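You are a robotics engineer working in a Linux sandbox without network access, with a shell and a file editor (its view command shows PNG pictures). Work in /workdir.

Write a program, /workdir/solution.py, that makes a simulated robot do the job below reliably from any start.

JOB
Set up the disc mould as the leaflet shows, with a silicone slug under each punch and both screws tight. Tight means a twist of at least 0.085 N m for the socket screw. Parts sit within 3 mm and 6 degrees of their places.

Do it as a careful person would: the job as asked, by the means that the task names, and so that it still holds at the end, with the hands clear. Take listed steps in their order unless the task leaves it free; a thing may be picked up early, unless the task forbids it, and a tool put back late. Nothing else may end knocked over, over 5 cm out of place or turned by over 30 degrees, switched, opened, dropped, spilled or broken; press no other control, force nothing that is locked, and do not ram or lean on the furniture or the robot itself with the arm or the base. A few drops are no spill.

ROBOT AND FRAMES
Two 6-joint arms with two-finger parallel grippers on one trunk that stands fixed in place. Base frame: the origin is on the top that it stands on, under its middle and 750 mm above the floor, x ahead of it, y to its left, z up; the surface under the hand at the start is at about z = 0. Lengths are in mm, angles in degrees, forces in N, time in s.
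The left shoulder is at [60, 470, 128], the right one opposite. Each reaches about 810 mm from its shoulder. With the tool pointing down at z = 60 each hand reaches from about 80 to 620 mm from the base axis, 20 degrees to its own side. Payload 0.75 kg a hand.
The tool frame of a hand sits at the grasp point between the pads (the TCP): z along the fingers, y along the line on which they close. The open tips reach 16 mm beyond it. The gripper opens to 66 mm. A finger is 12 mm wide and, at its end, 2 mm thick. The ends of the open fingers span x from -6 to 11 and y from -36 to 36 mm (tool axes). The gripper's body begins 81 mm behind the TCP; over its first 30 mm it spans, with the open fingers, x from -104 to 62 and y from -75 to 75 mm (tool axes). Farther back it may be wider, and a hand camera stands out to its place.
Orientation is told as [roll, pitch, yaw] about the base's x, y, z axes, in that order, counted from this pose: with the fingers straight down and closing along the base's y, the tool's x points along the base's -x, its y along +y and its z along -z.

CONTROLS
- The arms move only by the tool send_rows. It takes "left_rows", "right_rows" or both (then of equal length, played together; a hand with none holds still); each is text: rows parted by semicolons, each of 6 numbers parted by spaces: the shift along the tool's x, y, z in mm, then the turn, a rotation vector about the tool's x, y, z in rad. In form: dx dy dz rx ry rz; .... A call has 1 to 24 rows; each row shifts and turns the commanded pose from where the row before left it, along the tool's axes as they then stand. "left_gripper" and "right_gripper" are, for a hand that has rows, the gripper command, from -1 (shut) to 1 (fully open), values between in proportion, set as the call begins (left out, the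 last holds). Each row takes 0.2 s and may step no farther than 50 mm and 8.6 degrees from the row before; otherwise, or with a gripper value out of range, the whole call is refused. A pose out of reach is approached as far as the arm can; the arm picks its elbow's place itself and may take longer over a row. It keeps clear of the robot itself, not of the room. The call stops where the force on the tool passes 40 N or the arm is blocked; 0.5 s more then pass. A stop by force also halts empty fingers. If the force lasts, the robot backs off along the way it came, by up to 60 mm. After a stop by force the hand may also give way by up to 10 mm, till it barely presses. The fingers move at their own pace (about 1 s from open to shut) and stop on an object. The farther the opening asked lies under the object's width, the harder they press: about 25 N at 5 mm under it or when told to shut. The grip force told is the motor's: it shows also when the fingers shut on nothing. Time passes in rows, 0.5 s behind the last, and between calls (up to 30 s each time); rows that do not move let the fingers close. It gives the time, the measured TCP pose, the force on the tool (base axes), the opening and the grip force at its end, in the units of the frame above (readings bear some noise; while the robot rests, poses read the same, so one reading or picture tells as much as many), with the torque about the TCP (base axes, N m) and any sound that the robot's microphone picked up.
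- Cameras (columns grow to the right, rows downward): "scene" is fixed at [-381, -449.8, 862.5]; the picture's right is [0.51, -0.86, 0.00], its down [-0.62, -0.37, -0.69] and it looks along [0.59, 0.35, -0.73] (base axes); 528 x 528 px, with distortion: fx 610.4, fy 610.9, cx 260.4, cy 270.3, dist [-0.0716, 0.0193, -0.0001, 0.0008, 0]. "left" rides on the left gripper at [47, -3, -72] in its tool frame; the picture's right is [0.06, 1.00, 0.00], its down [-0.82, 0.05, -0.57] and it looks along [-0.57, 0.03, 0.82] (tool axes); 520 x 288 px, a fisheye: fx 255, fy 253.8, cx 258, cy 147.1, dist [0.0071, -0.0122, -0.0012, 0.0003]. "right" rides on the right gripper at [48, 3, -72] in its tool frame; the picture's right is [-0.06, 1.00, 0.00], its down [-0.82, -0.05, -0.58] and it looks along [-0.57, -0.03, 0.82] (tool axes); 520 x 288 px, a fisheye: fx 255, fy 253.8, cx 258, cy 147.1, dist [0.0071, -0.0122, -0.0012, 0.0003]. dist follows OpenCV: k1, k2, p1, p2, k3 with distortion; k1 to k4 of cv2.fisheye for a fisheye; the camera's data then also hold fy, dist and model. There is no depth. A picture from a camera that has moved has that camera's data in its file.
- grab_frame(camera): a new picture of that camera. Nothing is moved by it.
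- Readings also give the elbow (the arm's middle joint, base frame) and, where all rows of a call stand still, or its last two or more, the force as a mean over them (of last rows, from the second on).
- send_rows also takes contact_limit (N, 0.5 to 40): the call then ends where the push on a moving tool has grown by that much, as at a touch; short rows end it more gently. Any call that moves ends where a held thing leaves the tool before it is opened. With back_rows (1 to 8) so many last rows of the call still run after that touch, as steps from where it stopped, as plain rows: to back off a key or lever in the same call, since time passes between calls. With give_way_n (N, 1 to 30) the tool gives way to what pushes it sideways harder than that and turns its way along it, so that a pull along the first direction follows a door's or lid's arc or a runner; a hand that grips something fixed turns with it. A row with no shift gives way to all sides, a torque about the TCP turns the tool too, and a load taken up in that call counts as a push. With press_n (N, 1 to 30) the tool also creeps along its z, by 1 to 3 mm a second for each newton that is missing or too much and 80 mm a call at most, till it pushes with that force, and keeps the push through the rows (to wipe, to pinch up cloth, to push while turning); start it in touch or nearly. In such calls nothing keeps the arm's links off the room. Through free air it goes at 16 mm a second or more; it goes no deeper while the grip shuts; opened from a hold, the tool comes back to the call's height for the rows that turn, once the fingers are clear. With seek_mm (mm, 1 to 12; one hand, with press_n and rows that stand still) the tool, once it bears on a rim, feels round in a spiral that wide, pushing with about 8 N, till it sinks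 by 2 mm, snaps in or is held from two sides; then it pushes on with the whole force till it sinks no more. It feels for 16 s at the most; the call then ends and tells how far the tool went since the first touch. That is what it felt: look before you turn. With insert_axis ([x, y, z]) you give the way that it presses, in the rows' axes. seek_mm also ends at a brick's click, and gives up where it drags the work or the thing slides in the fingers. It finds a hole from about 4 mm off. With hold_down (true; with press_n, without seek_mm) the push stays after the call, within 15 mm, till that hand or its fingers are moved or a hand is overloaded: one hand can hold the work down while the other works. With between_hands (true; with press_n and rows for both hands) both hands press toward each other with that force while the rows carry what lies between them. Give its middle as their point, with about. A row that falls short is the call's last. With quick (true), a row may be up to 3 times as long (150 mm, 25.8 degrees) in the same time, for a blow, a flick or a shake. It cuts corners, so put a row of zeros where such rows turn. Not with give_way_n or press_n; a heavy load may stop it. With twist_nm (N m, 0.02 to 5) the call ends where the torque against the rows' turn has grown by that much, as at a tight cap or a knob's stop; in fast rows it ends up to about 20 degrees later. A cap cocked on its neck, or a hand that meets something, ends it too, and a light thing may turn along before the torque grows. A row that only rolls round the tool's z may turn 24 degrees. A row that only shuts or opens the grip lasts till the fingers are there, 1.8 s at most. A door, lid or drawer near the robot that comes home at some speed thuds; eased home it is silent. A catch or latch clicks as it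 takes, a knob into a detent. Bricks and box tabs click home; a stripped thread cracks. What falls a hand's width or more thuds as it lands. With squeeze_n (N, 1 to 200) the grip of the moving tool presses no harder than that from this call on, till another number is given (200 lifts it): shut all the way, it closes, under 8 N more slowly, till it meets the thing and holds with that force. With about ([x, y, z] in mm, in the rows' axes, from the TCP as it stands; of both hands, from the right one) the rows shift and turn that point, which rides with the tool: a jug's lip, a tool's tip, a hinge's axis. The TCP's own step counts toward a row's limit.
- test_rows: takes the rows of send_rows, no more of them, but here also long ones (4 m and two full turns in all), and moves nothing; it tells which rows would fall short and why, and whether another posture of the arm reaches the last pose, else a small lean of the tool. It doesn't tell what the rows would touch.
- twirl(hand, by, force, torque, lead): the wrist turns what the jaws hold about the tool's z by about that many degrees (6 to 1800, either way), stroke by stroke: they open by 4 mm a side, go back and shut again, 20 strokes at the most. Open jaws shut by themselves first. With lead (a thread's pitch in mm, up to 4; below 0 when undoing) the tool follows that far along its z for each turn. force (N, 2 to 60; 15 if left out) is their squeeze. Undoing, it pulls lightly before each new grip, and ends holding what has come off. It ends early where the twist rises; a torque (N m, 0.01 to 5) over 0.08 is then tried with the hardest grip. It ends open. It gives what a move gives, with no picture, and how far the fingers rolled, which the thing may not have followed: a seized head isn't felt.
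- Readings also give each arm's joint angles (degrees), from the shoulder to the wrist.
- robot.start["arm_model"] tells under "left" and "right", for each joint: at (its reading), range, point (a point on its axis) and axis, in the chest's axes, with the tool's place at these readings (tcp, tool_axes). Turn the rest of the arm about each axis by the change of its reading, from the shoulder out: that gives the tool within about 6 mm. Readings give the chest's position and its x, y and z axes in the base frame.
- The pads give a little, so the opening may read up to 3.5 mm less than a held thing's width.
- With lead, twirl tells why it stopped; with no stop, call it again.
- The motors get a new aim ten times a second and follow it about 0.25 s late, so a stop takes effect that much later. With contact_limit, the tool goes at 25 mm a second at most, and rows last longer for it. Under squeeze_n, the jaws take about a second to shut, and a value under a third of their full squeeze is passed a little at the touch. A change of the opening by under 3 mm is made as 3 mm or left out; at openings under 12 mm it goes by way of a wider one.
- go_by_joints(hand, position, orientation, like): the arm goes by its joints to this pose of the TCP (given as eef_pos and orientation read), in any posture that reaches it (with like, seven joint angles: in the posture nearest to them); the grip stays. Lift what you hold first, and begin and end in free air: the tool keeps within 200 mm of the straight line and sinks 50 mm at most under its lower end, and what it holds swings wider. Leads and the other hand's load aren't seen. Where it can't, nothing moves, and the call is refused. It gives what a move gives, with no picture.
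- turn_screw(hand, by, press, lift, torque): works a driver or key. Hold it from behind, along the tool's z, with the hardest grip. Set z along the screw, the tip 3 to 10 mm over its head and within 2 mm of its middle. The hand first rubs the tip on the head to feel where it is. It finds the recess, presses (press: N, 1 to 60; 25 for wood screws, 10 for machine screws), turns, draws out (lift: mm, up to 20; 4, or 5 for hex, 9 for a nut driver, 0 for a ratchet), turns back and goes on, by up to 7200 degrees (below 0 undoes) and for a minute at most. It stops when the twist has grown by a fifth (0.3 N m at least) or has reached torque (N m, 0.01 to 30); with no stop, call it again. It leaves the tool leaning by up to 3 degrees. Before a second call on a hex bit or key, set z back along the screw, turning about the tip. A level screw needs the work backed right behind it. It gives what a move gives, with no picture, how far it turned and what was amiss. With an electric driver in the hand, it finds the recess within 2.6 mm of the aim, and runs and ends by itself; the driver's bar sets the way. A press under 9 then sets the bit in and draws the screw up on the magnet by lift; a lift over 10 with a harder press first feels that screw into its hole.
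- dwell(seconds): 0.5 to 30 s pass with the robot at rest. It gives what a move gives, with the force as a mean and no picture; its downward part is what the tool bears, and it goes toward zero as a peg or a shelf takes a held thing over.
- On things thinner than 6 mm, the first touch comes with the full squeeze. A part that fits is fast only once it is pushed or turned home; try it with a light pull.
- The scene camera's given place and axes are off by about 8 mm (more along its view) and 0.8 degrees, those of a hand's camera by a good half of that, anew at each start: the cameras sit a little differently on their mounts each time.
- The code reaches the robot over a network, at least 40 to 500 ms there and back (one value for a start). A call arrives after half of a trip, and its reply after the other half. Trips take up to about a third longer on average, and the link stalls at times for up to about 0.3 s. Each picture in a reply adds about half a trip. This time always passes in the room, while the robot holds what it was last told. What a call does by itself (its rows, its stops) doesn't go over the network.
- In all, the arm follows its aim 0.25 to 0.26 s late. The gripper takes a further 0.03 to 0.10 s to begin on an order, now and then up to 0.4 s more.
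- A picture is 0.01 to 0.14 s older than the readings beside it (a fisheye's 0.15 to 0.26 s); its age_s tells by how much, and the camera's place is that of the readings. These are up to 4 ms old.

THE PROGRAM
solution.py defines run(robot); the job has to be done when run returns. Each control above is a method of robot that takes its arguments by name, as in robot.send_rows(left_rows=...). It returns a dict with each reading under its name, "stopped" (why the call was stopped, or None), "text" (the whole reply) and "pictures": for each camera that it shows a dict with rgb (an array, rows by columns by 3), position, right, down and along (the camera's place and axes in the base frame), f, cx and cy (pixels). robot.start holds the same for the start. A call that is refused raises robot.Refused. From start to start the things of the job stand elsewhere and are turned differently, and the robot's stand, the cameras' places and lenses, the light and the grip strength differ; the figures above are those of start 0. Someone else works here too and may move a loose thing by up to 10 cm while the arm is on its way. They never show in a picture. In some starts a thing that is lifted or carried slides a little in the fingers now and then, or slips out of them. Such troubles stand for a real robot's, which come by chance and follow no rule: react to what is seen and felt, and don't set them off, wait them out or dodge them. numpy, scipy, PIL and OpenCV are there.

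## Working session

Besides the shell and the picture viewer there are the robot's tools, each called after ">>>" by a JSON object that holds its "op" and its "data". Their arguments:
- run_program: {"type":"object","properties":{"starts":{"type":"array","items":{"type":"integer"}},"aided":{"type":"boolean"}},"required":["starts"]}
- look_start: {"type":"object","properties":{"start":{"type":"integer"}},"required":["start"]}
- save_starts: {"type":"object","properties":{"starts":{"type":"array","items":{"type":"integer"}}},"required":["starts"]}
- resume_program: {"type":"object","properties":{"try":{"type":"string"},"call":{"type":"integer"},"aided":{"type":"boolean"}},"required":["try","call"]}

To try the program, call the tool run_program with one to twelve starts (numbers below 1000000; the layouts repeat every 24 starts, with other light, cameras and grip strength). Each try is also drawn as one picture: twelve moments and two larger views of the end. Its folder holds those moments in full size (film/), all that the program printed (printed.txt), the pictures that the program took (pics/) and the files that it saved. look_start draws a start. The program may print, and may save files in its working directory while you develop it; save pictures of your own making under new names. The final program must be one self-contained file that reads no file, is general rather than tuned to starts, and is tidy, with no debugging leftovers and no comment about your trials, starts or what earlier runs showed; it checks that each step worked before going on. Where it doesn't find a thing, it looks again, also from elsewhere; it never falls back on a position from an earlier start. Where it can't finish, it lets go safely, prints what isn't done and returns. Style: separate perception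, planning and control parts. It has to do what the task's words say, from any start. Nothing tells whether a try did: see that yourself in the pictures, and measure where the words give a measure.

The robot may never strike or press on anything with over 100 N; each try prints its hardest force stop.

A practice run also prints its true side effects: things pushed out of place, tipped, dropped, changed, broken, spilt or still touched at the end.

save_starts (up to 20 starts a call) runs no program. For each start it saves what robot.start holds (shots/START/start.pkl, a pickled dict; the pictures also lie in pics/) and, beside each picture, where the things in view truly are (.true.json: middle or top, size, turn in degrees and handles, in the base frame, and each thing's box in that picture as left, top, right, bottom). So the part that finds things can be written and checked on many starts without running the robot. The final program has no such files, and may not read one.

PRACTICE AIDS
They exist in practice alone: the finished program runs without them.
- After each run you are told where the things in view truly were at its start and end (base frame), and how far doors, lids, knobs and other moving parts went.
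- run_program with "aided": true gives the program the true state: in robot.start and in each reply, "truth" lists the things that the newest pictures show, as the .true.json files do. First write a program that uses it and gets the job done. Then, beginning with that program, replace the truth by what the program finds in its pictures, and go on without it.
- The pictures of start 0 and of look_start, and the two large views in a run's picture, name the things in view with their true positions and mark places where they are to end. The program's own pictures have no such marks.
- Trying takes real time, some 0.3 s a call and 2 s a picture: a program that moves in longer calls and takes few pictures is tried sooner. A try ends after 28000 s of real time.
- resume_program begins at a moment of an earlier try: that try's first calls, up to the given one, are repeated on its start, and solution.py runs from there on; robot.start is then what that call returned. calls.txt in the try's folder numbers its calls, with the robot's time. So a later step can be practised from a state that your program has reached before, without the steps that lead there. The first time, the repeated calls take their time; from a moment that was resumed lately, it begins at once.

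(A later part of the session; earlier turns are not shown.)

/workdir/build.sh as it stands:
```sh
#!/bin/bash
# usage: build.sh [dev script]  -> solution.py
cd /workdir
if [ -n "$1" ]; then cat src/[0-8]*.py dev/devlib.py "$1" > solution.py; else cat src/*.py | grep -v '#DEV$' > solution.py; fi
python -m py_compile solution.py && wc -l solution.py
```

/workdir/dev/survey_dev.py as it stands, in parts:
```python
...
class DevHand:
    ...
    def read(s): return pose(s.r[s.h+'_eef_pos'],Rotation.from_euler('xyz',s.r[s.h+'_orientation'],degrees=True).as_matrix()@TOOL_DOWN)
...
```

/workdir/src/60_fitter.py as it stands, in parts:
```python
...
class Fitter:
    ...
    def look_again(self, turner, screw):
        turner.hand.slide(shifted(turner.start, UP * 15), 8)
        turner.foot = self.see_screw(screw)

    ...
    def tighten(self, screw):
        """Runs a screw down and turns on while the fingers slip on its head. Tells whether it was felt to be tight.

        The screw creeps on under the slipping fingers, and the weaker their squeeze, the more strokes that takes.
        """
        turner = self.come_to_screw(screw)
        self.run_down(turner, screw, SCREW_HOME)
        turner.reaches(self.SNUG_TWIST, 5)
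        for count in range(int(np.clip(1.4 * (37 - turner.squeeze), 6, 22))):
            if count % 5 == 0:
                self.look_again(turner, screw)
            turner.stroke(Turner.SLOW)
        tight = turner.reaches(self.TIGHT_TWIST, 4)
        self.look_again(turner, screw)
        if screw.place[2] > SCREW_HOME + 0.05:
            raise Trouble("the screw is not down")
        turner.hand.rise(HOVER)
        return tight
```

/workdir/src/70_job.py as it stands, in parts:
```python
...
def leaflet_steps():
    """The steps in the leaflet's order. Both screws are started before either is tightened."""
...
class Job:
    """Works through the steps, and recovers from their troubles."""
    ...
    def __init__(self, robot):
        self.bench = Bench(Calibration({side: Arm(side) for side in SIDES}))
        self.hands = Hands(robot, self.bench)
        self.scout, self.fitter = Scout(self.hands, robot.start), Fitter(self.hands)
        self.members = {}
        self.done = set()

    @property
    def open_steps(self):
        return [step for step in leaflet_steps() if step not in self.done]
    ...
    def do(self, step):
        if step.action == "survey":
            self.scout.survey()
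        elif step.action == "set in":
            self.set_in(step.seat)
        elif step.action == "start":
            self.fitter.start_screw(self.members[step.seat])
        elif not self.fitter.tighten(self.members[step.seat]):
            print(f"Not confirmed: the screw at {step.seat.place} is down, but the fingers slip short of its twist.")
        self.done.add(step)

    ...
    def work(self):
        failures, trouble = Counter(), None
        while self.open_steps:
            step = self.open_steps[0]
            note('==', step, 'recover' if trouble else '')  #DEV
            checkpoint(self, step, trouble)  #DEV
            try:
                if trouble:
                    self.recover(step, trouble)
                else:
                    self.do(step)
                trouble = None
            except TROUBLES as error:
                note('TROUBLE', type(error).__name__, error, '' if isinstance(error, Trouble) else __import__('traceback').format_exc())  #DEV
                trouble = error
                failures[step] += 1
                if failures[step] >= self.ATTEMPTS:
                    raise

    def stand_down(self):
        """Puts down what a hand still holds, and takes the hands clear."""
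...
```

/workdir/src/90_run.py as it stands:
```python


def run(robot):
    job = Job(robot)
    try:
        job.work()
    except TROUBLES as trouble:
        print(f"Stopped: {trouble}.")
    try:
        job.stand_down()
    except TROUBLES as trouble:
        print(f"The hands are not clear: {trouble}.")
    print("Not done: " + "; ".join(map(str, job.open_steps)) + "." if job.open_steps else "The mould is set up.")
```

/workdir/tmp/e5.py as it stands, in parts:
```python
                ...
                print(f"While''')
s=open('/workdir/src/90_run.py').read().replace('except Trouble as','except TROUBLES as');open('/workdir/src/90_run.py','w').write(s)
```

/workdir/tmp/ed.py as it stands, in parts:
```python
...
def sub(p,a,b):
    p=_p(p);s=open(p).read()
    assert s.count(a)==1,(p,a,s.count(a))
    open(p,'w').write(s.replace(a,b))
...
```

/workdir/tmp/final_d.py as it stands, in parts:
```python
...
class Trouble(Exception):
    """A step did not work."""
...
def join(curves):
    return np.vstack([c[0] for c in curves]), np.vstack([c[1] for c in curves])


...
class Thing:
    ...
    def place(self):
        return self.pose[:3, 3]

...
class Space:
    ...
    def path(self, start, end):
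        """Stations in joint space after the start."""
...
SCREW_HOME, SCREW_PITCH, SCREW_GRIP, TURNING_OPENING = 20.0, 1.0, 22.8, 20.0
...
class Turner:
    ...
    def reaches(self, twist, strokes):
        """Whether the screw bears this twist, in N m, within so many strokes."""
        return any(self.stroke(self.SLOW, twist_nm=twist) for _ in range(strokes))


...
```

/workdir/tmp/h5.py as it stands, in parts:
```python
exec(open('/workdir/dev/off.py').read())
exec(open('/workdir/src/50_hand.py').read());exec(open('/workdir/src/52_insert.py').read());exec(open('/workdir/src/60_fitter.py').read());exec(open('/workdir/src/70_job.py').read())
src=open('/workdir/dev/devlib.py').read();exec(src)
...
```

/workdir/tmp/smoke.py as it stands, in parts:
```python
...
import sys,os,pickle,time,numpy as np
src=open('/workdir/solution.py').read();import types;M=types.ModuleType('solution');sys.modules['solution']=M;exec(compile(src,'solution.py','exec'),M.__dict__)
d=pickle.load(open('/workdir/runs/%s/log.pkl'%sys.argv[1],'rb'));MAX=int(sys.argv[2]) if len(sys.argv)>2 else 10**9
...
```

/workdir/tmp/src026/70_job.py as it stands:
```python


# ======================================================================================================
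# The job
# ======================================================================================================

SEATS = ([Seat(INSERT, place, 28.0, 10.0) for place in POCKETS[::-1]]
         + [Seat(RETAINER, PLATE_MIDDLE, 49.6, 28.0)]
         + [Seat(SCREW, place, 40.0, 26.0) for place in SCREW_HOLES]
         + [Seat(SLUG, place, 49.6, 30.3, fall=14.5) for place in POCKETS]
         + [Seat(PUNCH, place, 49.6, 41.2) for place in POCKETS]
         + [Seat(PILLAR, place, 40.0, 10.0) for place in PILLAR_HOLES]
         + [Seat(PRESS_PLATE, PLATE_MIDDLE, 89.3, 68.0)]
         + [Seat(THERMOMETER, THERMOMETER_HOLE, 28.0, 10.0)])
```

```bash
cd /workdir; python - <<'E'
import sys;sys.path.insert(0,'tmp')
from ed import sub
sub('60_fitter.py','''        tight = turner.reaches(self.TIGHT_TWIST, 4)
        self.look_again(turner, screw)
        if screw.place[2] > SCREW_HOME + 0.05:
''','''        for _ in range(6):
            tight = turner.reaches(self.TIGHT_TWIST, 4)
            self.look_again(turner, screw)
            if tight:
                break
        if screw.place[2] > SCREW_HOME + 0.05:
''')
sub('70_job.py','''        self.done = set()

''','''        self.done = set()
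        self.unconfirmed = []

''')
sub('70_job.py','''            print(f"Not confirmed: the screw at {step.seat.place} is down, but the fingers slip short of its twist.")
''','''            self.unconfirmed.append(step)
''')
sub('70_job.py','''                trouble = error
                failures[step] += 1
                if failures[step] >= self.ATTEMPTS:
                    raise
''','''                trouble = error
                failures[step] += 1
                if failures[step] >= self.ATTEMPTS:
                    raise
                print(f"Trying again to {step}: {trouble}.")
''')
s=open('src/70_job.py').read().rstrip('\n')+'''

    def report(self):
        if self.open_steps:
            print("Not done: " + "; ".join(map(str, self.open_steps)) + ".")
        for step in self.unconfirmed:
            print(f"Not confirmed: the screw at {step.seat.place} is down, but the fingers slip short of its twist.")
        if not self.open_steps and not self.unconfirmed:
            print("The mould is set up.")
'''
open('src/70_job.py','w').write(s)
sub('90_run.py','''    print("Not done: " + "; ".join(map(str, job.open_steps)) + "." if job.open_steps else "The mould is set up.")
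''','''    job.report()
''')
E
./build.sh; diff tmp/final_d.py solution.py; cp solution.py tmp/final_e.py; awk 'length>120' solution.py | wc -l
python - <<'E'
import types,sys
from unittest.mock import MagicMock
M=types.ModuleType('solution');sys.modules['solution']=M;exec(compile(open('/workdir/solution.py').read(),'solution.py','exec'),M.__dict__)
J=M.Job.__new__(M.Job);S=M.leaflet_steps();T=[s for s in S if s.action=='tighten']
J.done=set(S);J.unconfirmed=[];J.report()
J.done=set(S)-set(T);J.members={s.seat:0 for s in T};J.fitter=MagicMock();J.hands=MagicMock();J.fitter.tighten.side_effect=[M.Trouble('x'),False,True];J.work();J.report()
J.done=set(S[:-1]);J.report()
E
```

```text
3215 solution.py
3028,3029c3028,3032
<         tight = turner.reaches(self.TIGHT_TWIST, 4)
<         self.look_again(turner, screw)
---
>         for _ in range(6):
>             tight = turner.reaches(self.TIGHT_TWIST, 4)
>             self.look_again(turner, screw)
>             if tight:
>                 break
3081a3085
>         self.unconfirmed = []
3141c3145
<             print(f"Not confirmed: the screw at {step.seat.place} is down, but the fingers slip short of its twist.")
---
>             self.unconfirmed.append(step)
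3174a3179
>                 print(f"Trying again to {step}: {trouble}.")
3190a3196,3203
>     def report(self):
>         if self.open_steps:
>             print("Not done: " + "; ".join(map(str, self.open_steps)) + ".")
>         for step in self.unconfirmed:
>             print(f"Not confirmed: the screw at {step.seat.place} is down, but the fingers slip short of its twist.")
>         if not self.open_steps and not self.unconfirmed:
>             print("The mould is set up.")
> 
3202c3215
<     print("Not done: " + "; ".join(map(str, job.open_steps)) + "." if job.open_steps else "The mould is set up.")
---
>     job.report()
0
The mould is set up.
Trying again to tighten the screw at (56.0, 13.0): x.
Not confirmed: the screw at (56.0, 13.0) is down, but the fingers slip short of its twist.
Not done: set in the thermometer at (88.0, 0.0).
Not confirmed: the screw at (56.0, 13.0) is down, but the fingers slip short of its twist.
```

>>> {"op": "run_program", "data": {"starts": [167,171,172,173,174,175,176,177,178,179,180]}}

```text
start 167: the program ran to its end; ended at 4100 s after 2282 calls; force stops 0; side effects: none; picture: runs/055_start167/film.png
truly, at the start (base frame, mm): mould bolster middle [208.0, -33.0, 14.0], turned -88.0 degrees; cavity insert middle [18.0, 98.0, 20.0], turned -65.0 degrees; silicone slug middle [159.0, -245.0, 6.0], turned -114.0 degrees; brass punch middle [118.0, -168.0, 14.0], turned -95.0 degrees; cavity insert middle [115.0, 62.0, 20.0], turned -119.0 degrees; silicone slug middle [204.0, -210.0, 6.0], turned -71.0 degrees; brass punch middle [2.0, -283.0, 14.0], turned -109.0 degrees; cavity insert middle [68.0, 301.0, 20.0], turned -85.0 degrees; silicone slug middle [164.0, -367.0, 6.0], turned -69.0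 degrees; brass punch middle [141.0, -322.0, 14.0], turned -123.0 degrees; retainer plate middle [162.0, 195.0, 6.0], turned -85.0 degrees; press plate middle [303.0, 137.0, 6.0], turned -90.0 degrees; guide pillar middle [272.0, -294.0, 44.0], turned -83.0 degrees; guide pillar middle [278.0, -344.0, 44.0], turned -83.0 degrees; stem thermometer middle [285.0, -401.0, 28.0], turned -83.0 degrees; socket screw middle [262.0, -205.0, 26.0], turned -83.0 degrees
truly, at the end (base frame, mm): mould bolster middle [209.0, -33.0, 14.0], turned -89.0 degrees; cavity insert middle [208.0, 14.0, 30.0], turned -77.0 degrees; brass punch middle [208.0, 14.0, 55.0], turned -93.0 degrees; cavity insert middle [208.0, -22.0, 30.0], turned -87.0 degrees; brass punch middle [208.0, -22.0, 55.0], turned -153.0 degrees; cavity insert middle [209.0, -58.0, 30.0], turned -67.0 degrees; silicone slug middle [210.0, -58.0, 36.0], turned 22.0 degrees; brass punch middle [127.0, -312.0, 11.0], turned -125.0 degrees; retainer plate middle [208.0, -22.0, 34.0], turned -89.0 degrees; press plate middle [303.0, 137.0, 6.0], turned -90.0 degrees; guide pillar middle [272.0, -294.0, 44.0], turned -83.0 degrees; guide pillar middle [278.0, -344.0, 44.0], turned -83.0 degrees; stem thermometer middle [285.0, -401.0, 28.0], turned -83.0 degrees; socket screw middle [194.0, 46.0, 33.0], turned -144.0 degrees; socket screw middle [223.0, -89.0, 33.0], turned -101.0 degrees; pin holder middle [274.0, -304.0, 13.0], turned -83.0 degrees
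Trying again to set in the slug at (24.0, 0.0): this grasp of the slug does not suit its seat.
Trying again to set in the punch at (24.0, 0.0): the right arm was stopped in row 7 (right hand): the held thing left the tool; the commanded pose is now the measured one.
Trying again to set in the punch at (24.0, 0.0): no punch is in sight.
Trying again to set in the punch at (24.0, 0.0): the punch is not home.
Trying again to set in the punch at (24.0, 0.0): no punch is in sight.
Trying again to set in the punch at (24.0, 0.0): the punch is not home.
Trying again to set in the punch at (24.0, 0.0): no punch is in sight.
Trying again to set in the punch at (24.0, 0.0): the punch is not home.
Trying again to set in the punch at (24.0, 0.0): the right arm finds no free way.
Trying again to set in the punch at (24.0, 0.0): the right arm finds no free way.
Trying again to set in the punch at (24.0, 0.0): the punch is not where it was.
Trying again to set in the punch at (24.0, 0.0): no punch is in sight.
Trying again to set in the punch at (24.0, 0.0): the punch is not home.
Trying again to set in the punch at (24.0, 0.0): no punch is in sight.
Stopped: the punch is not home.
Not done: set in the punch at (24.0, 0.0); set in the pillar at (-80.0, 13.0); set in the pillar at (56.0, -13.0); set in the press plate at (-12.0, 0.0); set in the thermometer at (88.0, 0.0).

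start 171: the program ran to its end; ended at 2703 s after 1545 calls; force stops 0; side effects: none; picture: runs/055_start171/film.png
truly, at the start (base frame, mm): mould bolster middle [152.0, -58.0, 14.0], turned -79.0 degrees; cavity insert middle [29.0, 114.0, 20.0], turned -80.0 degrees; silicone slug middle [193.0, -191.0, 6.0], turned -109.0 degrees; brass punch middle [22.0, -127.0, 14.0], turned -117.0 degrees; cavity insert middle [4.0, 195.0, 20.0], turned -90.0 degrees; silicone slug middle [167.0, -276.0, 6.0], turned -101.0 degrees; brass punch middle [142.0, -230.0, 14.0], turned -95.0 degrees; cavity insert middle [34.0, 284.0, 20.0], turned -109.0 degrees; silicone slug middle [276.0, -374.0, 6.0], turned -81.0 degrees; brass punch middle [116.0, -322.0, 14.0], turned -86.0 degrees; retainer plate middle [128.0, 193.0, 6.0], turned -105.0 degrees; press plate middle [272.0, 227.0, 6.0], turned -119.0 degrees; guide pillar middle [263.0, -197.0, 44.0], turned -98.0 degrees; guide pillar middle [257.0, -247.0, 44.0], turned -98.0 degrees; stem thermometer middle [249.0, -305.0, 28.0], turned -98.0 degrees; socket screw middle [275.0, -108.0, 26.0], turned -98.0 degrees
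truly, at the end (base frame, mm): mould bolster middle [153.0, -57.0, 14.0], turned -79.0 degrees; cavity insert middle [144.0, -9.0, 30.0], turned -97.0 degrees; cavity insert middle [150.0, -45.0, 30.0], turned -81.0 degrees; cavity insert middle [157.0, -81.0, 30.0], turned -84.0 degrees; retainer plate middle [150.0, -45.0, 34.0], turned -80.0 degrees; press plate middle [150.0, -44.0, 74.0], turned -79.0 degrees; guide pillar middle [150.0, 24.0, 50.0], turned -68.0 degrees; guide pillar middle [150.0, -114.0, 50.0], turned -69.0 degrees; stem thermometer middle [170.0, -142.0, 34.0], turned -87.0 degrees; socket screw middle [125.0, 19.0, 33.0], turned -82.0 degrees; pin holder middle [262.0, -207.0, 13.0], turned -98.0 degrees; key rest middle [16.0, -295.0, 8.0], turned -103.0 degrees; hex key middle [20.0, -275.0, 19.0], turned -103.0 degrees; stock carton middle [547.0, 411.0, 50.0], turned -93.0 degrees; leaflet middle [481.0, -69.0, 133.0], turned -99.0 degrees
Trying again to set in the insert at (24.0, 0.0): the insert is not where it was.
Trying again to set in the screw at (-80.0, -13.0): the screw has given way in the fingers.
Trying again to set in the screw at (-80.0, -13.0): the screw is not home.
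The mould is set up.

start 172: the program ran to its end; ended at 2152 s after 1392 calls; force stops 0; side effects: none; picture: runs/055_start172/film.png
truly, at the start (base frame, mm): mould bolster middle [190.0, -39.0, 14.0], turned -77.0 degrees; cavity insert middle [-5.0, 119.0, 20.0], turned -94.0 degrees; silicone slug middle [154.0, -258.0, 6.0], turned -85.0 degrees; brass punch middle [95.0, -199.0, 14.0], turned -80.0 degrees; cavity insert middle [61.0, 94.0, 20.0], turned -80.0 degrees; silicone slug middle [94.0, -247.0, 6.0], turned -107.0 degrees; brass punch middle [108.0, -292.0, 14.0], turned -63.0 degrees; cavity insert middle [-5.0, 166.0, 20.0], turned -90.0 degrees; silicone slug middle [204.0, -312.0, 6.0], turned -122.0 degrees; brass punch middle [125.0, -354.0, 14.0], turned -83.0 degrees; retainer plate middle [135.0, 227.0, 6.0], turned -96.0 degrees; press plate middle [238.0, 187.0, 6.0], turned -110.0 degrees; guide pillar middle [301.0, -295.0, 44.0], turned -87.0 degrees; guide pillar middle [304.0, -345.0, 44.0], turned -87.0 degrees; stem thermometer middle [307.0, -403.0, 28.0], turned -87.0 degrees; socket screw middle [296.0, -206.0, 26.0], turned -87.0 degrees
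truly, at the end (base frame, mm): mould bolster middle [191.0, -38.0, 14.0], turned -77.0 degrees; retainer plate middle [188.0, -27.0, 34.0], turned -77.0 degrees; press plate middle [188.0, -27.0, 74.0], turned -77.0 degrees; guide pillar middle [185.0, 42.0, 50.0], turned -72.0 degrees; guide pillar middle [191.0, -96.0, 50.0], turned -44.0 degrees; stem thermometer middle [211.0, -123.0, 34.0], turned 1.0 degrees; pin holder middle [302.0, -306.0, 13.0], turned -87.0 degrees; key rest middle [13.0, -220.0, 8.0], turned -61.0 degrees; hex key middle [3.0, -203.0, 19.0], turned -61.0 degrees; stock carton middle [547.0, 411.0, 50.0], turned -93.0 degrees; leaflet middle [465.0, 85.0, 133.0], turned -81.0 degrees
The mould is set up.

start 173: the program ran to its end; ended at 2100 s after 1334 calls; force stops 0; side effects: none; picture: runs/055_start173/film.png
truly, at the start (base frame, mm): mould bolster middle [213.0, -67.0, 14.0], turned -90.0 degrees; cavity insert middle [22.0, 91.0, 20.0], turned -124.0 degrees; silicone slug middle [145.0, -238.0, 6.0], turned -62.0 degrees; brass punch middle [103.0, -121.0, 14.0], turned -52.0 degrees; cavity insert middle [-11.0, 182.0, 20.0], turned -65.0 degrees; silicone slug middle [221.0, -193.0, 6.0], turned -94.0 degrees; brass punch middle [134.0, -293.0, 14.0], turned -110.0 degrees; cavity insert middle [52.0, 248.0, 20.0], turned -63.0 degrees; silicone slug middle [243.0, -278.0, 6.0], turned -123.0 degrees; brass punch middle [82.0, -339.0, 14.0], turned -85.0 degrees; retainer plate middle [160.0, 132.0, 6.0], turned -77.0 degrees; press plate middle [295.0, 213.0, 6.0], turned -67.0 degrees; guide pillar middle [295.0, -250.0, 44.0], turned -88.0 degrees; guide pillar middle [297.0, -300.0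, 44.0], turned -88.0 degrees; stem thermometer middle [299.0, -358.0, 28.0], turned -88.0 degrees; socket screw middle [292.0, -160.0, 26.0], turned -88.0 degrees
truly, at the end (base frame, mm): mould bolster middle [213.0, -66.0, 14.0], turned -90.0 degrees; cavity insert middle [213.0, -19.0, 30.0], turned -124.0 degrees; cavity insert middle [214.0, -90.0, 30.0], turned -31.0 degrees; cavity insert middle [213.0, -54.0, 30.0], turned -49.0 degrees; retainer plate middle [213.0, -54.0, 34.0], turned -90.0 degrees; press plate middle [215.0, -53.0, 74.0], turned -90.0 degrees; guide pillar middle [227.0, 14.0, 50.0], turned -73.0 degrees; guide pillar middle [200.0, -122.0, 50.0], turned -57.0 degrees; stem thermometer middle [213.0, -154.0, 34.0], turned -44.0 degrees; socket screw middle [226.0, -122.0, 33.0], turned -147.0 degrees; pin holder middle [296.0, -260.0, 13.0], turned -88.0 degrees; leaflet middle [500.0, -109.0, 133.0], turned -80.0 degrees; stock carton middle [547.0, 411.0, 50.0], turned -93.0 degrees; key rest middle [4.0, -189.0, 8.0], turned -103.0 degrees; hex key middle [9.0, -170.0, 19.0], turned -103.0 degrees
Trying again to set in the punch at (24.0, 0.0): this grasp of the punch does not suit its seat.
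The mould is set up.

start 174: the program ran to its end; ended at 2014 s after 1208 calls; force stops 0; side effects: none; picture: runs/055_start174/film.png
truly, at the start (base frame, mm): mould bolster middle [151.0, -43.0, 14.0], turned -76.0 degrees; cavity insert middle [30.0, 108.0, 20.0], turned -91.0 degrees; silicone slug middle [338.0, -136.0, 6.0], turned -58.0 degrees; brass punch middle [59.0, -122.0, 14.0], turned -88.0 degrees; cavity insert middle [6.0, 183.0, 20.0], turned -85.0 degrees; silicone slug middle [144.0, -320.0, 6.0], turned -81.0 degrees; brass punch middle [35.0, -184.0, 14.0], turned -62.0 degrees; cavity insert middle [51.0, 257.0, 20.0], turned -87.0 degrees; silicone slug middle [98.0, -313.0, 6.0], turned -109.0 degrees; brass punch middle [249.0, -287.0, 14.0], turned -67.0 degrees; retainer plate middle [158.0, 181.0, 6.0], turned -71.0 degrees; press plate middle [287.0, 124.0, 6.0], turned -100.0 degrees; guide pillar middle [330.0, -286.0, 44.0], turned -91.0 degrees; guide pillar middle [329.0, -336.0, 44.0], turned -91.0 degrees; stem thermometer middle [327.0, -394.0, 28.0], turned -91.0 degrees; socket screw middle [332.0, -196.0, 26.0], turned -91.0 degrees
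truly, at the end (base frame, mm): mould bolster middle [151.0, -42.0, 14.0], turned -77.0 degrees; retainer plate middle [148.0, -31.0, 34.0], turned -77.0 degrees; press plate middle [149.0, -32.0, 74.0], turned -77.0 degrees; guide pillar middle [145.0, 38.0, 50.0], turned -75.0 degrees; guide pillar middle [151.0, -100.0, 50.0], turned -77.0 degrees; stem thermometer middle [172.0, -127.0, 34.0], turned -2.0 degrees; socket screw middle [120.0, 33.0, 33.0], turned -84.0 degrees; pin holder middle [330.0, -296.0, 13.0], turned -91.0 degrees; key rest middle [29.0, -312.0, 8.0], turned -72.0 degrees; hex key middle [23.0, -293.0, 19.0], turned -72.0 degrees; stock carton middle [547.0, 411.0, 50.0], turned -93.0 degrees; leaflet middle [496.0, -67.0, 133.0], turned -97.0 degrees
Trying again to set in the slug at (-12.0, 0.0): this grasp of the slug does not suit its seat.
Trying again to set in the slug at (24.0, 0.0): this grasp of the slug does not suit its seat.
The mould is set up.

start 175: the program ran to its end; ended at 1496 s after 1095 calls; force stops 0; side effects: none; picture: runs/055_start175/film.png
truly, at the start (base frame, mm): mould bolster middle [140.0, -82.0, 14.0], turned -120.0 degrees; cavity insert middle [14.0, 95.0, 20.0], turned -124.0 degrees; silicone slug middle [254.0, -186.0, 6.0], turned -66.0 degrees; brass punch middle [248.0, -231.0, 14.0], turned -86.0 degrees; cavity insert middle [46.0, 185.0, 20.0], turned -81.0 degrees; silicone slug middle [152.0, -228.0, 6.0], turned -79.0 degrees; brass punch middle [109.0, -250.0, 14.0], turned -119.0 degrees; cavity insert middle [38.0, 246.0, 20.0], turned -102.0 degrees; silicone slug middle [150.0, -273.0, 6.0], turned -85.0 degrees; brass punch middle [113.0, -343.0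, 14.0], turned -99.0 degrees; retainer plate middle [130.0, 151.0, 6.0], turned -104.0 degrees; press plate middle [233.0, 231.0, 6.0], turned -99.0 degrees; guide pillar middle [312.0, -306.0, 44.0], turned -88.0 degrees; guide pillar middle [314.0, -356.0, 44.0], turned -88.0 degrees; stem thermometer middle [316.0, -414.0, 28.0], turned -88.0 degrees; socket screw middle [308.0, -216.0, 26.0], turned -88.0 degrees
truly, at the end (base frame, mm): mould bolster middle [140.0, -82.0, 14.0], turned -120.0 degrees; cavity insert middle [127.0, -103.0, 30.0], turned -69.0 degrees; retainer plate middle [145.0, -72.0, 34.0], turned -120.0 degrees; press plate middle [146.0, -73.0, 74.0], turned -120.0 degrees; guide pillar middle [191.0, -19.0, 50.0], turned -105.0 degrees; guide pillar middle [100.0, -124.0, 50.0], turned -76.0 degrees; stem thermometer middle [95.0, -157.0, 34.0], turned -43.0 degrees; socket screw middle [123.0, -137.0, 33.0], turned -86.0 degrees; pin holder middle [312.0, -316.0, 13.0], turned -88.0 degrees; key rest middle [43.0, -282.0, 8.0], turned -80.0 degrees; hex key middle [39.0, -262.0, 19.0], turned -80.0 degrees; leaflet middle [442.0, 71.0, 133.0], turned -80.0 degrees; stock carton middle [547.0, 411.0, 50.0], turned -93.0 degrees
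Trying again to set in the slug at (24.0, 0.0): this grasp of the slug does not suit its seat.
The mould is set up.

start 176: the program ran to its end; ended at 1364 s after 1123 calls; force stops 0; side effects: none; picture: runs/055_start176/film.png
truly, at the start (base frame, mm): mould bolster middle [166.0, 29.0, 14.0], turned -88.0 degrees; cavity insert middle [72.0, 83.0, 20.0], turned -127.0 degrees; silicone slug middle [159.0, -158.0, 6.0], turned -95.0 degrees; brass punch middle [117.0, -122.0, 14.0], turned -71.0 degrees; cavity insert middle [67.0, 200.0, 20.0], turned -122.0 degrees; silicone slug middle [141.0, -219.0, 6.0], turned -97.0 degrees; brass punch middle [196.0, -113.0, 14.0], turned -75.0 degrees; cavity insert middle [59.0, 322.0, 20.0], turned -52.0 degrees; silicone slug middle [95.0, -170.0, 6.0], turned -93.0 degrees; brass punch middle [99.0, -269.0, 14.0], turned -71.0 degrees; retainer plate middle [135.0, 280.0, 6.0], turned -94.0 degrees; press plate middle [252.0, 267.0, 6.0], turned -92.0 degrees; guide pillar middle [297.0, -271.0, 44.0], turned -91.0 degrees; guide pillar middle [296.0, -321.0, 44.0], turned -91.0 degrees; stem thermometer middle [295.0, -379.0, 28.0], turned -91.0 degrees; socket screw middle [298.0, -181.0, 26.0], turned -91.0 degrees
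truly, at the end (base frame, mm): mould bolster middle [166.0, 29.0, 14.0], turned -88.0 degrees; retainer plate middle [165.0, 40.0, 34.0], turned -87.0 degrees; press plate middle [166.0, 40.0, 74.0], turned -88.0 degrees; guide pillar middle [155.0, -28.0, 50.0], turned -58.0 degrees; guide pillar middle [175.0, 109.0, 50.0], turned -60.0 degrees; stem thermometer middle [169.0, -59.0, 34.0], turned -29.0 degrees; pin holder middle [296.0, -281.0, 13.0], turned -91.0 degrees; leaflet middle [469.0, 126.0, 133.0], turned -79.0 degrees; key rest middle [17.0, -166.0, 8.0], turned -104.0 degrees; hex key middle [22.0, -146.0, 19.0], turned -104.0 degrees
The mould is set up.

start 177: the program ran to its end; ended at 1576 s after 1091 calls; force stops 0; side effects: none; picture: runs/055_start177/film.png
truly, at the start (base frame, mm): mould bolster middle [165.0, -73.0, 14.0], turned -124.0 degrees; cavity insert middle [67.0, 128.0, 20.0], turned -96.0 degrees; silicone slug middle [301.0, -155.0, 6.0], turned -110.0 degrees; brass punch middle [151.0, -212.0, 14.0], turned -89.0 degrees; cavity insert middle [-4.0, 205.0, 20.0], turned -111.0 degrees; silicone slug middle [134.0, -317.0, 6.0], turned -121.0 degrees; brass punch middle [43.0, -307.0, 14.0], turned -78.0 degrees; cavity insert middle [49.0, 290.0, 20.0], turned -100.0 degrees; silicone slug middle [200.0, -240.0, 6.0], turned -98.0 degrees; brass punch middle [122.0, -262.0, 14.0], turned -101.0 degrees; retainer plate middle [151.0, 209.0, 6.0], turned -107.0 degrees; press plate middle [259.0, 199.0, 6.0], turned -102.0 degrees; guide pillar middle [279.0, -335.0, 44.0], turned -87.0 degrees; guide pillar middle [282.0, -385.0, 44.0], turned -87.0 degrees; stem thermometer middle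 [285.0, -443.0, 28.0], turned -87.0 degrees; socket screw middle [274.0, -245.0, 26.0], turned -87.0 degrees
truly, at the end (base frame, mm): mould bolster middle [166.0, -73.0, 14.0], turned -124.0 degrees; cavity insert middle [193.0, -33.0, 30.0], turned -99.0 degrees; cavity insert middle [152.0, -92.0, 30.0], turned -88.0 degrees; cavity insert middle [173.0, -62.0, 30.0], turned -109.0 degrees; retainer plate middle [173.0, -63.0, 34.0], turned -124.0 degrees; press plate middle [173.0, -64.0, 74.0], turned -124.0 degrees; guide pillar middle [222.0, -14.0, 50.0], turned -106.0 degrees; guide pillar middle [124.0, -112.0, 50.0], turned -61.0 degrees; stem thermometer middle [116.0, -145.0, 34.0], turned -31.0 degrees; socket screw middle [200.0, 1.0, 33.0], turned -88.0 degrees; socket screw middle [145.0, -126.0, 33.0], turned -113.0 degrees; pin holder middle [279.0, -345.0, 13.0], turned -87.0 degrees; key rest middle [14.0, -224.0, 8.0], turned -108.0 degrees; hex key middle [20.0, -205.0, 19.0], turned -108.0 degrees; leaflet middle [464.0, -36.0, 133.0], turned -84.0 degrees
Trying again to set in the slug at (24.0, 0.0): this grasp of the slug does not suit its seat.
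The mould is set up.

start 178: the program ran to its end; ended at 1706 s after 1159 calls; force stops 0; side effects: none; picture: runs/055_start178/film.png
truly, at the start (base frame, mm): mould bolster middle [165.0, -27.0, 14.0], turned -94.0 degrees; cavity insert middle [83.0, 37.0, 20.0], turned -94.0 degrees; silicone slug middle [108.0, -243.0, 6.0], turned -56.0 degrees; brass punch middle [77.0, -150.0, 14.0], turned -115.0 degrees; cavity insert middle [78.0, 195.0, 20.0], turned -130.0 degrees; silicone slug middle [214.0, -180.0, 6.0], turned -64.0 degrees; brass punch middle [162.0, -187.0, 14.0], turned -100.0 degrees; cavity insert middle [20.0, 269.0, 20.0], turned -74.0 degrees; silicone slug middle [195.0, -268.0, 6.0], turned -64.0 degrees; brass punch middle [1.0, -274.0, 14.0], turned -73.0 degrees; retainer plate middle [151.0, 174.0, 6.0], turned -85.0 degrees; press plate middle [271.0, 194.0, 6.0], turned -88.0 degrees; guide pillar middle [282.0, -322.0, 44.0], turned -88.0 degrees; guide pillar middle [284.0, -372.0, 44.0], turned -88.0 degrees; stem thermometer middle [286.0, -430.0, 28.0], turned -88.0 degrees; socket screw middle [279.0, -232.0, 26.0], turned -88.0 degrees
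truly, at the end (base frame, mm): mould bolster middle [165.0, -27.0, 14.0], turned -94.0 degrees; retainer plate middle [165.0, -15.0, 34.0], turned -94.0 degrees; press plate middle [165.0, -15.0, 74.0], turned -94.0 degrees; guide pillar middle [183.0, 52.0, 50.0], turned -77.0 degrees; guide pillar middle [148.0, -82.0, 50.0], turned -36.0 degrees; stem thermometer middle [160.0, -113.0, 34.0], turned -17.0 degrees; pin holder middle [282.0, -332.0, 13.0], turned -88.0 degrees; key rest middle [59.0, -307.0, 8.0], turned -92.0 degrees; hex key middle [60.0, -287.0, 19.0], turned -92.0 degrees; leaflet middle [430.0, -54.0, 133.0], turned -92.0 degrees; stock carton middle [547.0, 411.0, 50.0], turned -93.0 degrees
Trying again to set in the insert at (-12.0, 0.0): the left arm was stopped in row 7 (left hand): the held thing left the tool; the commanded pose is now the measured one.
The mould is set up.

start 179: the program ran to its end; ended at 1584 s after 1144 calls; force stops 0; side effects: none; picture: runs/055_start179/film.png
truly, at the start (base frame, mm): mould bolster middle [202.0, -65.0, 14.0], turned -92.0 degrees; cavity insert middle [47.0, 83.0, 20.0], turned -129.0 degrees; silicone slug middle [120.0, -201.0, 6.0], turned -53.0 degrees; brass punch middle [105.0, -148.0, 14.0], turned -97.0 degrees; cavity insert middle [86.0, 200.0, 20.0], turned -91.0 degrees; silicone slug middle [197.0, -199.0, 6.0], turned -88.0 degrees; brass punch middle [-1.0, -187.0, 14.0], turned -95.0 degrees; cavity insert middle [33.0, 212.0, 20.0], turned -72.0 degrees; silicone slug middle [158.0, -374.0, 6.0], turned -65.0 degrees; brass punch middle [241.0, -280.0, 14.0], turned -84.0 degrees; retainer plate middle [149.0, 133.0, 6.0], turned -94.0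 degrees; press plate middle [277.0, 133.0, 6.0], turned -116.0 degrees; guide pillar middle [310.0, -247.0, 44.0], turned -80.0 degrees; guide pillar middle [318.0, -297.0, 44.0], turned -80.0 degrees; stem thermometer middle [328.0, -354.0, 28.0], turned -80.0 degrees; socket screw middle [295.0, -159.0, 26.0], turned -80.0 degrees
truly, at the end (base frame, mm): mould bolster middle [203.0, -65.0, 14.0], turned -92.0 degrees; retainer plate middle [203.0, -54.0, 34.0], turned -92.0 degrees; press plate middle [203.0, -53.0, 74.0], turned -92.0 degrees; guide pillar middle [218.0, 14.0, 50.0], turned -68.0 degrees; guide pillar middle [188.0, -121.0, 50.0], turned -35.0 degrees; stem thermometer middle [199.0, -153.0, 34.0], turned -21.0 degrees; pin holder middle [311.0, -257.0, 13.0], turned -80.0 degrees; hex key middle [33.0, -308.0, 19.0], turned -117.0 degrees; key rest middle [24.0, -326.0, 8.0], turned -117.0 degrees; stock carton middle [547.0, 411.0, 50.0], turned -93.0 degrees; leaflet middle [497.0, -111.0, 133.0], turned -89.0 degrees
Trying again to set in the insert at (-12.0, 0.0): the insert is not where it was.
Trying again to set in the slug at (24.0, 0.0): this grasp of the slug does not suit its seat.
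The mould is set up.

start 180: the program ran to its end; ended at 1571 s after 1141 calls; force stops 0; side effects: none; picture: runs/055_start180/film.png
truly, at the start (base frame, mm): mould bolster middle [138.0, -34.0, 14.0], turned -104.0 degrees; cavity insert middle [-60.0, 71.0, 20.0], turned -113.0 degrees; silicone slug middle [120.0, -169.0, 6.0], turned -79.0 degrees; brass punch middle [39.0, -102.0, 14.0], turned -74.0 degrees; cavity insert middle [2.0, 92.0, 20.0], turned -120.0 degrees; silicone slug middle [65.0, -262.0, 6.0], turned -74.0 degrees; brass punch middle [216.0, -216.0, 14.0], turned -82.0 degrees; cavity insert middle [-61.0, 254.0, 20.0], turned -91.0 degrees; silicone slug middle [230.0, -306.0, 6.0], turned -92.0 degrees; brass punch middle [43.0, -218.0, 14.0], turned -69.0 degrees; retainer plate middle [75.0, 256.0, 6.0], turned -89.0 degrees; press plate middle [185.0, 195.0, 6.0], turned -73.0 degrees; guide pillar middle [275.0, -145.0, 44.0], turned -95.0 degrees; guide pillar middle [271.0, -195.0, 44.0], turned -95.0 degrees; stem thermometer middle [266.0, -253.0, 28.0], turned -95.0 degrees; socket screw middle [283.0, -55.0, 26.0], turned -95.0 degrees
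truly, at the end (base frame, mm): mould bolster middle [139.0, -34.0, 14.0], turned -104.0 degrees; retainer plate middle [141.0, -23.0, 34.0], turned -104.0 degrees; press plate middle [142.0, -22.0, 74.0], turned -104.0 degrees; guide pillar middle [170.0, 41.0, 50.0], turned -88.0 degrees; guide pillar middle [113.0, -85.0, 50.0], turned -87.0 degrees; stem thermometer middle [118.0, -119.0, 34.0], turned -110.0 degrees; socket screw middle [138.0, -92.0, 33.0], turned -106.0 degrees; pin holder middle [274.0, -155.0, 13.0], turned -95.0 degrees; stock carton middle [497.0, 461.0, 50.0], turned -93.0 degrees; leaflet middle [450.0, -104.0, 133.0], turned -98.0 degrees; key rest middle [-35.0, -221.0, 8.0], turned -81.0 degrees; hex key middle [-39.0, -202.0, 19.0], turned -81.0 degrees
Trying again to set in the slug at (24.0, 0.0): this grasp of the slug does not suit its seat.
Trying again to set in the pillar at (56.0, -13.0): the right arm was stopped in row 7 (right hand): the held thing left the tool; the commanded pose is now the measured one.
The mould is set up.
```

```bash
cd /workdir; cmp solution.py tmp/final_e.py && echo same; ls runs/055_start167; ls runs/055_start167/pics | wc -l; ls runs/055_start167/pics | tail -5; ls runs/055_start167/film; cat src/25_astray.py | sed -n 1,217p
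```

```text
same
calls.txt
film
film.png
pics
printed.txt
solution.py
806
875_left.png
925_left.json
925_left.png
975_left.json
975_left.png
00_0s.png
01_96s.png
02_230s.png
03_355s.png
04_680s.png
05_1041s.png
06_1421s.png
07_1947s.png
08_2676s.png
09_3129s.png
10_3668s.png
11_4100s.png


# ======================================================================================================
# Perception: finding a part that has been dropped, in whatever pose
# ======================================================================================================

PLAIN = (BOLSTER, RETAINER, PRESS_PLATE, RACK)   # things against which a part shows
UNSEEN = 0.3   # the strangeness of a pixel that tells nothing


def mat_region(picture):
    """The pixels within the outline of the mat."""
    mat = cv2.erode((has_colour(picture.rgb, "mat") * picture.clear).astype(np.uint8), np.ones((11, 11)))
    return cv2.fillConvexPoly(mat, cv2.convexHull(cv2.findNonZero(mat)), 1) if mat.any() else mat


def strangeness(view, shape):
    """For each pixel, from 0 to 1: whether it may show a part of this shape that is not among the known things."""
    picture = view.picture
    rows, columns = picture.lens.shape
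    rays = 700 * picture.rays(np.dstack(np.meshgrid(np.arange(columns), np.arange(rows))).reshape(-1, 2).astype(float))

    def covered(things, swell):
        return hidden_by(things, rays, np.zeros(3), swell).reshape(rows, columns)

    plain = [thing for thing in view.blockers if thing.shape in PLAIN]
    blind = (picture.clear * mat_region(picture) == 0) | covered([t for t in view.blockers if t not in plain], 2.5)
    if isinstance(shape, Block):
        return np.where(blind, UNSEEN, has_colour(picture.rgb, shape.colour)).astype(np.float32)
    known = blind.astype(np.uint8)
    for thing in plain:
        known |= covered([thing], 2.5) & ~covered([thing], -2.5)
        for pixel in visible_edges(picture, thing.shape, thing.pose, ())[1]:
            cv2.circle(known, tuple(map(int, np.round(pixel))), 4, 1, -1)
    slope = sum((cv2.Sobel(picture.rgb, -1, *order, scale=0.125) ** 2).sum(2) for order in ((0, 1), (1, 0)))
    grain = max(6.0 ** 2, 16 * np.median(slope[~blind])) if not blind.all() else 1.0
    edges = np.clip(2 * slope / (slope + grain) - 0.6, 0, 1) * (cv2.dilate(known, np.ones((3, 3))) == 0)
    across = int(1.5 * shape.radius * picture.focal[0] / view.camera[2, 3]) | 1
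    filled = cv2.morphologyEx(edges, cv2.MORPH_CLOSE, cv2.getStructuringElement(cv2.MORPH_ELLIPSE, (across, across)))
    return np.maximum(filled, UNSEEN * known).astype(np.float32)


class Search:
    """A random search for the poses at which a shape covers what is strange in all the views."""

    def __init__(self, views, shape, others):
        self.views, self.shape, self.others = views, shape, others
        self.maps = [strangeness(view, shape) for view in views]
        self.random = np.random.default_rng(0)
        skin = shape.skin() - UP * shape.height / 2
        self.body = 0.9 * skin[np.linspace(0, len(skin) - 1, 30).astype(int)]

    def rate(self, middles, turns, blur):
        """How well each pose does. The middles are raised so that the shape stays out of the bench."""
        offsets = self.body @ turns.as_matrix().transpose(0, 2, 1)
        middles[:, 2] = np.maximum(middles[:, 2], -offsets[..., 2].min(1) / 0.9)
        total = -9.0 * inside(self.others, middles)
        for view, strange in zip(self.views, self.maps):
            pixels = view.picture.project(carry(inv(view.camera), middles[:, None] + offsets))
            total = total + np.log(view.picture.sample(pixels, cv2.GaussianBlur(strange, (0, 0), blur)).mean(1) + 0.1)
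        return total - len(self.views) * (np.log(UNSEEN + 0.1) + 0.002 * middles[:, 2])

    def bears_out(self, fit):
        """Whether a fit whose edges are faint covers much that is strange."""
        turns = Rotation.from_matrix(fit.pose[None, :3, :3])
        rate = self.rate(Thing(self.shape, fit.pose).middle[None].copy(), turns, 1.5)[0]
        return fit.score > 0.47 and rate > 0.6 * len(self.views)

    def places(self, low, high, count):
        """The middles that do best within these bounds, well apart from each other."""
        middles = np.vstack([self.random.uniform((*low, -40), (*high, 85), (20000, 3))
                             for _ in range(int(np.prod(high - low) / 200 ** 2) + 1)])
        rates = np.hstack([self.rate(part, Rotation.random(len(part), random_state=self.random), 3.0)
                           for part in np.split(middles, len(middles) // 10000)])
        places = []
        while len(places) < count and rates.max() > -0.2:
            places.append(middles[rates.argmax()])
            rates[norm((middles - places[-1])[:, :2], axis=1) < 35] = -np.inf
        return places

    def poses(self, place, count=2000, keep=60):
        """The poses that do best near a place, each also end over end; for a turned part also all ways round there."""
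        size = norm(self.body, axis=1).max()
        middles = place + self.random.normal(0, 5 + size / 4, (count, 3))
        turns = Rotation.random(count, random_state=self.random)
        for scatter in (6.0, 4.0, 3.0, 2.0, 1.5, 1.0):
            best = np.resize(np.argsort(-self.rate(middles, turns, scatter / 2 + 1))[:keep], count)
            noise = self.random.normal(0, scatter, (2, count, 3)) * (np.arange(count) >= keep)[:, None]
            middles, turns = middles[best] + noise[0], Rotation.from_rotvec(noise[1] / size) * turns[best]
        flips = [pose(rotation=turn((angle, 0, 0))) @ pose(-UP * self.shape.height / 2) for angle in (0, np.pi)]
        poses = [pose(middles[k], turns[k].as_matrix()) @ flip for k in range(0, keep, keep // 6) for flip in flips]
        ways = [(yaw, tilt) for tilt, step in ((18, 72), (54, 40), (88, 30), (126, 45), (165, 120))
                for yaw in range(0, 360, step)]
        return poses + [tilted(self.shape, middles[0], *way) for way in ways if self.shape.rests]


def standing_poses(views, shape, level):
    """The poses at which single views show the top of a shape that stands at this level."""
    cell = 2.5 if isinstance(shape, Block) else 1.0
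    return [guess for view in views
            for guess in Overhead(view.picture, view.camera, level + shape.height, cell).matches(shape, 5)
            if has_its_colour(view.picture, shape, inv(view.camera) @ guess, view.blockers)]


def gaps_to(things, points):
    return np.min([thing.shape.distance(carry(inv(thing.pose), points)) for thing in things], axis=0)


def inside(things, points):
    return np.any([thing.shape.is_solid_at(carry(inv(thing.pose), points)) for thing in things], axis=0)


def settled(shape, matrix, others):
    """The part at this pose, set right; None if it could not stay so, as it floats or lies inside other things.

    A plate is believed all the same: it is hard to mistake, and it pushes other things from their known places.
    """
    middle, plate = UP * shape.height / 2, isinstance(shape, Block)
    if (plate or len(shape.steps) == 1) and tilt_of(matrix) > 100:
        matrix = matrix @ pose(2 * middle, turn((np.pi, 0, 0)))
    part, low, skin = Thing(shape, at_rest(shape, matrix)), Thing(shape, on_bench(shape, matrix)), shape.skin() - middle
    core = carry(matrix, middle + skin - np.clip(skin, -4, 4))
    if core[:, 2].min() < -1 or (not plate and inside(others, core).any()):
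        return None
    if not is_propped(shape, matrix) and norm(low.middle - part.middle) < 4:
        return low
    return part if plate or gaps_to(others, carry(matrix, middle + skin)).min() < 7 else None


def share_in(views, points, colour):
    """The mean share of these points that show a colour, among the views that have them in sight."""
    shares = [colour_share(view.picture, carry(inv(view.camera), points), colour, view.blockers) for view in views]
    return np.mean([share for share in shares if share is not None] or [0])


def has_body_colour(views, part):
    """Whether a part has its colour all along. Steel mirrors what is around it, and is not tested."""
    if isinstance(part.shape, Block):
        return share_in(views, carry(part.pose, part.shape.face()), part.shape.colour) > 0.6
    colour = {SCREW: "dark", SLUG: "white", PUNCH: "brass"}.get(part.shape)
    return not colour or share_in(views, carry(part.pose, axis_of(part.shape)), colour) > 0.5


def find_astray(views, shape, place, others):
    """The part near a place that fits all the views best, or None. It may stand, lie or lean, also on other things."""
    middle, outline = pose(UP * shape.height / 2), replace(shape, aloft=True) if isinstance(shape, Block) else shape

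    def fits_from(starts, degrees, reach=8, widths=COARSE):
        starts = [start for start in starts if norm((start[:3, 3] - place)[:2]) < 170]
        fits = [fit_views(views, outline, start, spread_in(middle, spread(reach, degrees)), widths) for start in starts]
        return [fit for fit in fits if fit.seen > 1.3 and has_body_colour(views, Thing(shape, fit.pose))
                and settled(shape, fit.pose, others)]

    def best_of(fits):
        return sorted(fits, key=lambda fit: -fit.support * (0.7 if is_propped(shape, fit.pose) else 1))[:1]

    levels = {round(thing.place[2] + thing.shape.height) for thing in others if thing.shape in PLAIN
              and thing.shape.distance(carry(inv(thing.pose), [place * (1, 1, 0)]))[0] < 100}
    fits = fits_from([guess for level in {0} | levels for guess in standing_poses(views, shape, level)], (0.5, 0.5, 5))
    search = Search(views, shape, others)
    steps = [*np.diag([0, 0, 0, 0.4, 0.4, 0])[3:5], *np.diag([0, 0, 0, -0.4, -0.4, 0])[3:5],
             *np.outer((-0.25, 0, 0.25), [0, 0, shape.height, 0, 0, 0])]
    for spot in search.places(place[:2] - 100, place[:2] + 100, 5):
        poses = search.poses(spot)
        for fit in best_of(fits_from(poses, 20)) + best_of(fits_from(poses, 10, 2, FINE)):
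            fits += [fit, *fits_from([fit.pose @ middle @ step_pose(step) @ inv(middle) for step in steps], 20)]
    fits = best_of([fit for fit in fits if fit.score > 0.58] or [fit for fit in fits if search.bears_out(fit)])
    note('astray', ['%.2f %.1f %.0f' % (fit.score, fit.seen, fit.support) for fit in fits])  #DEV
    return settled(shape, fits[0].pose, others) if fits else None


def gleam_map(view, points, across):
    """How much brighter these points of a level are than the mat so many cells across, from 0 to 1; and which show.

    The mast's foot does not count as a blocker, since its shape is wider than it is and would hide what touches it.
    """
    picture, seen_from = view.picture, carry(inv(view.camera), points)
    pixels, blockers = picture.project(seen_from), [thing for thing in view.blockers if thing.shape != MAST[0].shape]
    seen = picture.shows(pixels) & (norm(seen_from, axis=2) < 480)
    seen &= ~hidden_by(blockers, seen_from.reshape(-1, 3), np.zeros(3), -1.5).reshape(seen.shape)
    white = np.where(seen, picture.sample(pixels).min(2), 255).astype(np.float32)
    ground = cv2.morphologyEx(white, cv2.MORPH_OPEN, np.ones((across, across)))
    gleam = np.maximum(white - ground - 8, 0)
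    return np.array([seen * gleam / (gleam + 20 + 0.3 * ground), seen], np.float32)


def find_pillar(views, place, reach, yaws=range(0, 180, 2)):
    """A pillar that lies on the mat within this reach of a place, or None.

    Its flanks mirror the mat, so that it has no clear outline. It is found by the bright bar along its top.
    """
    cell, length, radius = 1.0 + reach / 200, PILLAR.height, PILLAR.radius
    steps = np.arange(-reach - length, reach + length, cell)
    points = np.dstack(np.meshgrid(steps, steps, 1.6 * radius, indexing="ij")) + place * (1, 1, 0)
    gleam, seen = sum(gleam_map(view, points, int(3.2 * radius / cell)) for view in views)
    flanks = np.vstack([axis_of(PILLAR) + (0, side * 2 * radius, 0) for side in (-1, 1)])
    steps = cell * np.arange(-int(0.7 * length / cell), int(0.7 * length / cell) + 1)
    offsets, best = np.dstack(np.meshgrid(steps, steps, 0, indexing="ij")), (0.3, None)
    for yaw in yaws:
        along, aside, _ = np.abs(carry(flat_pose(0, 0, -yaw), offsets)).transpose(2, 0, 1)
        bar = np.clip(length / 2 - along, 0, 1) * np.clip(1.2 - aside / radius, 0, 1)
        beside = (along < length / 2) & (np.abs(aside - 1.6 * radius) < 1.5)
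        beyond = (np.abs(along - 0.6 * length) < 5) & (aside < 3)
        kernel = bar / bar.sum() - 0.7 * beside / beside.sum() - 0.4 * beyond / beyond.sum()
        scores = cv2.filter2D(gleam / (seen + 0.2), -1, kernel) * (np.abs(points - place)[..., :2].max(2) < reach)
        lying = resting(PILLAR, points.reshape(-1, 3)[scores.argmax()], yaw, 90)
        if scores.max() > best[0] and share_in(views, carry(lying, flanks), "mat or its sheen") > 0.6:
            best = (scores.max(), Thing(PILLAR, lying))
    note('gleam %.2f' % best[0], best[1] and best[1].middle)  #DEV
    return best[1]


def follow_pillar(views, pillar):
    """The pose of a lying pillar near its known one, or None. Slanting views mislead along it, so that is kept."""
    yaw, axis = yaw_at(PILLAR, pillar.pose, 90), pillar.pose[:3, 2]
    seen = find_pillar(views, pillar.middle, 12, yaw + np.arange(-8, 9, 2))
    return seen and shifted(seen.pose, axis * (axis @ (pillar.middle - seen.middle)))
```

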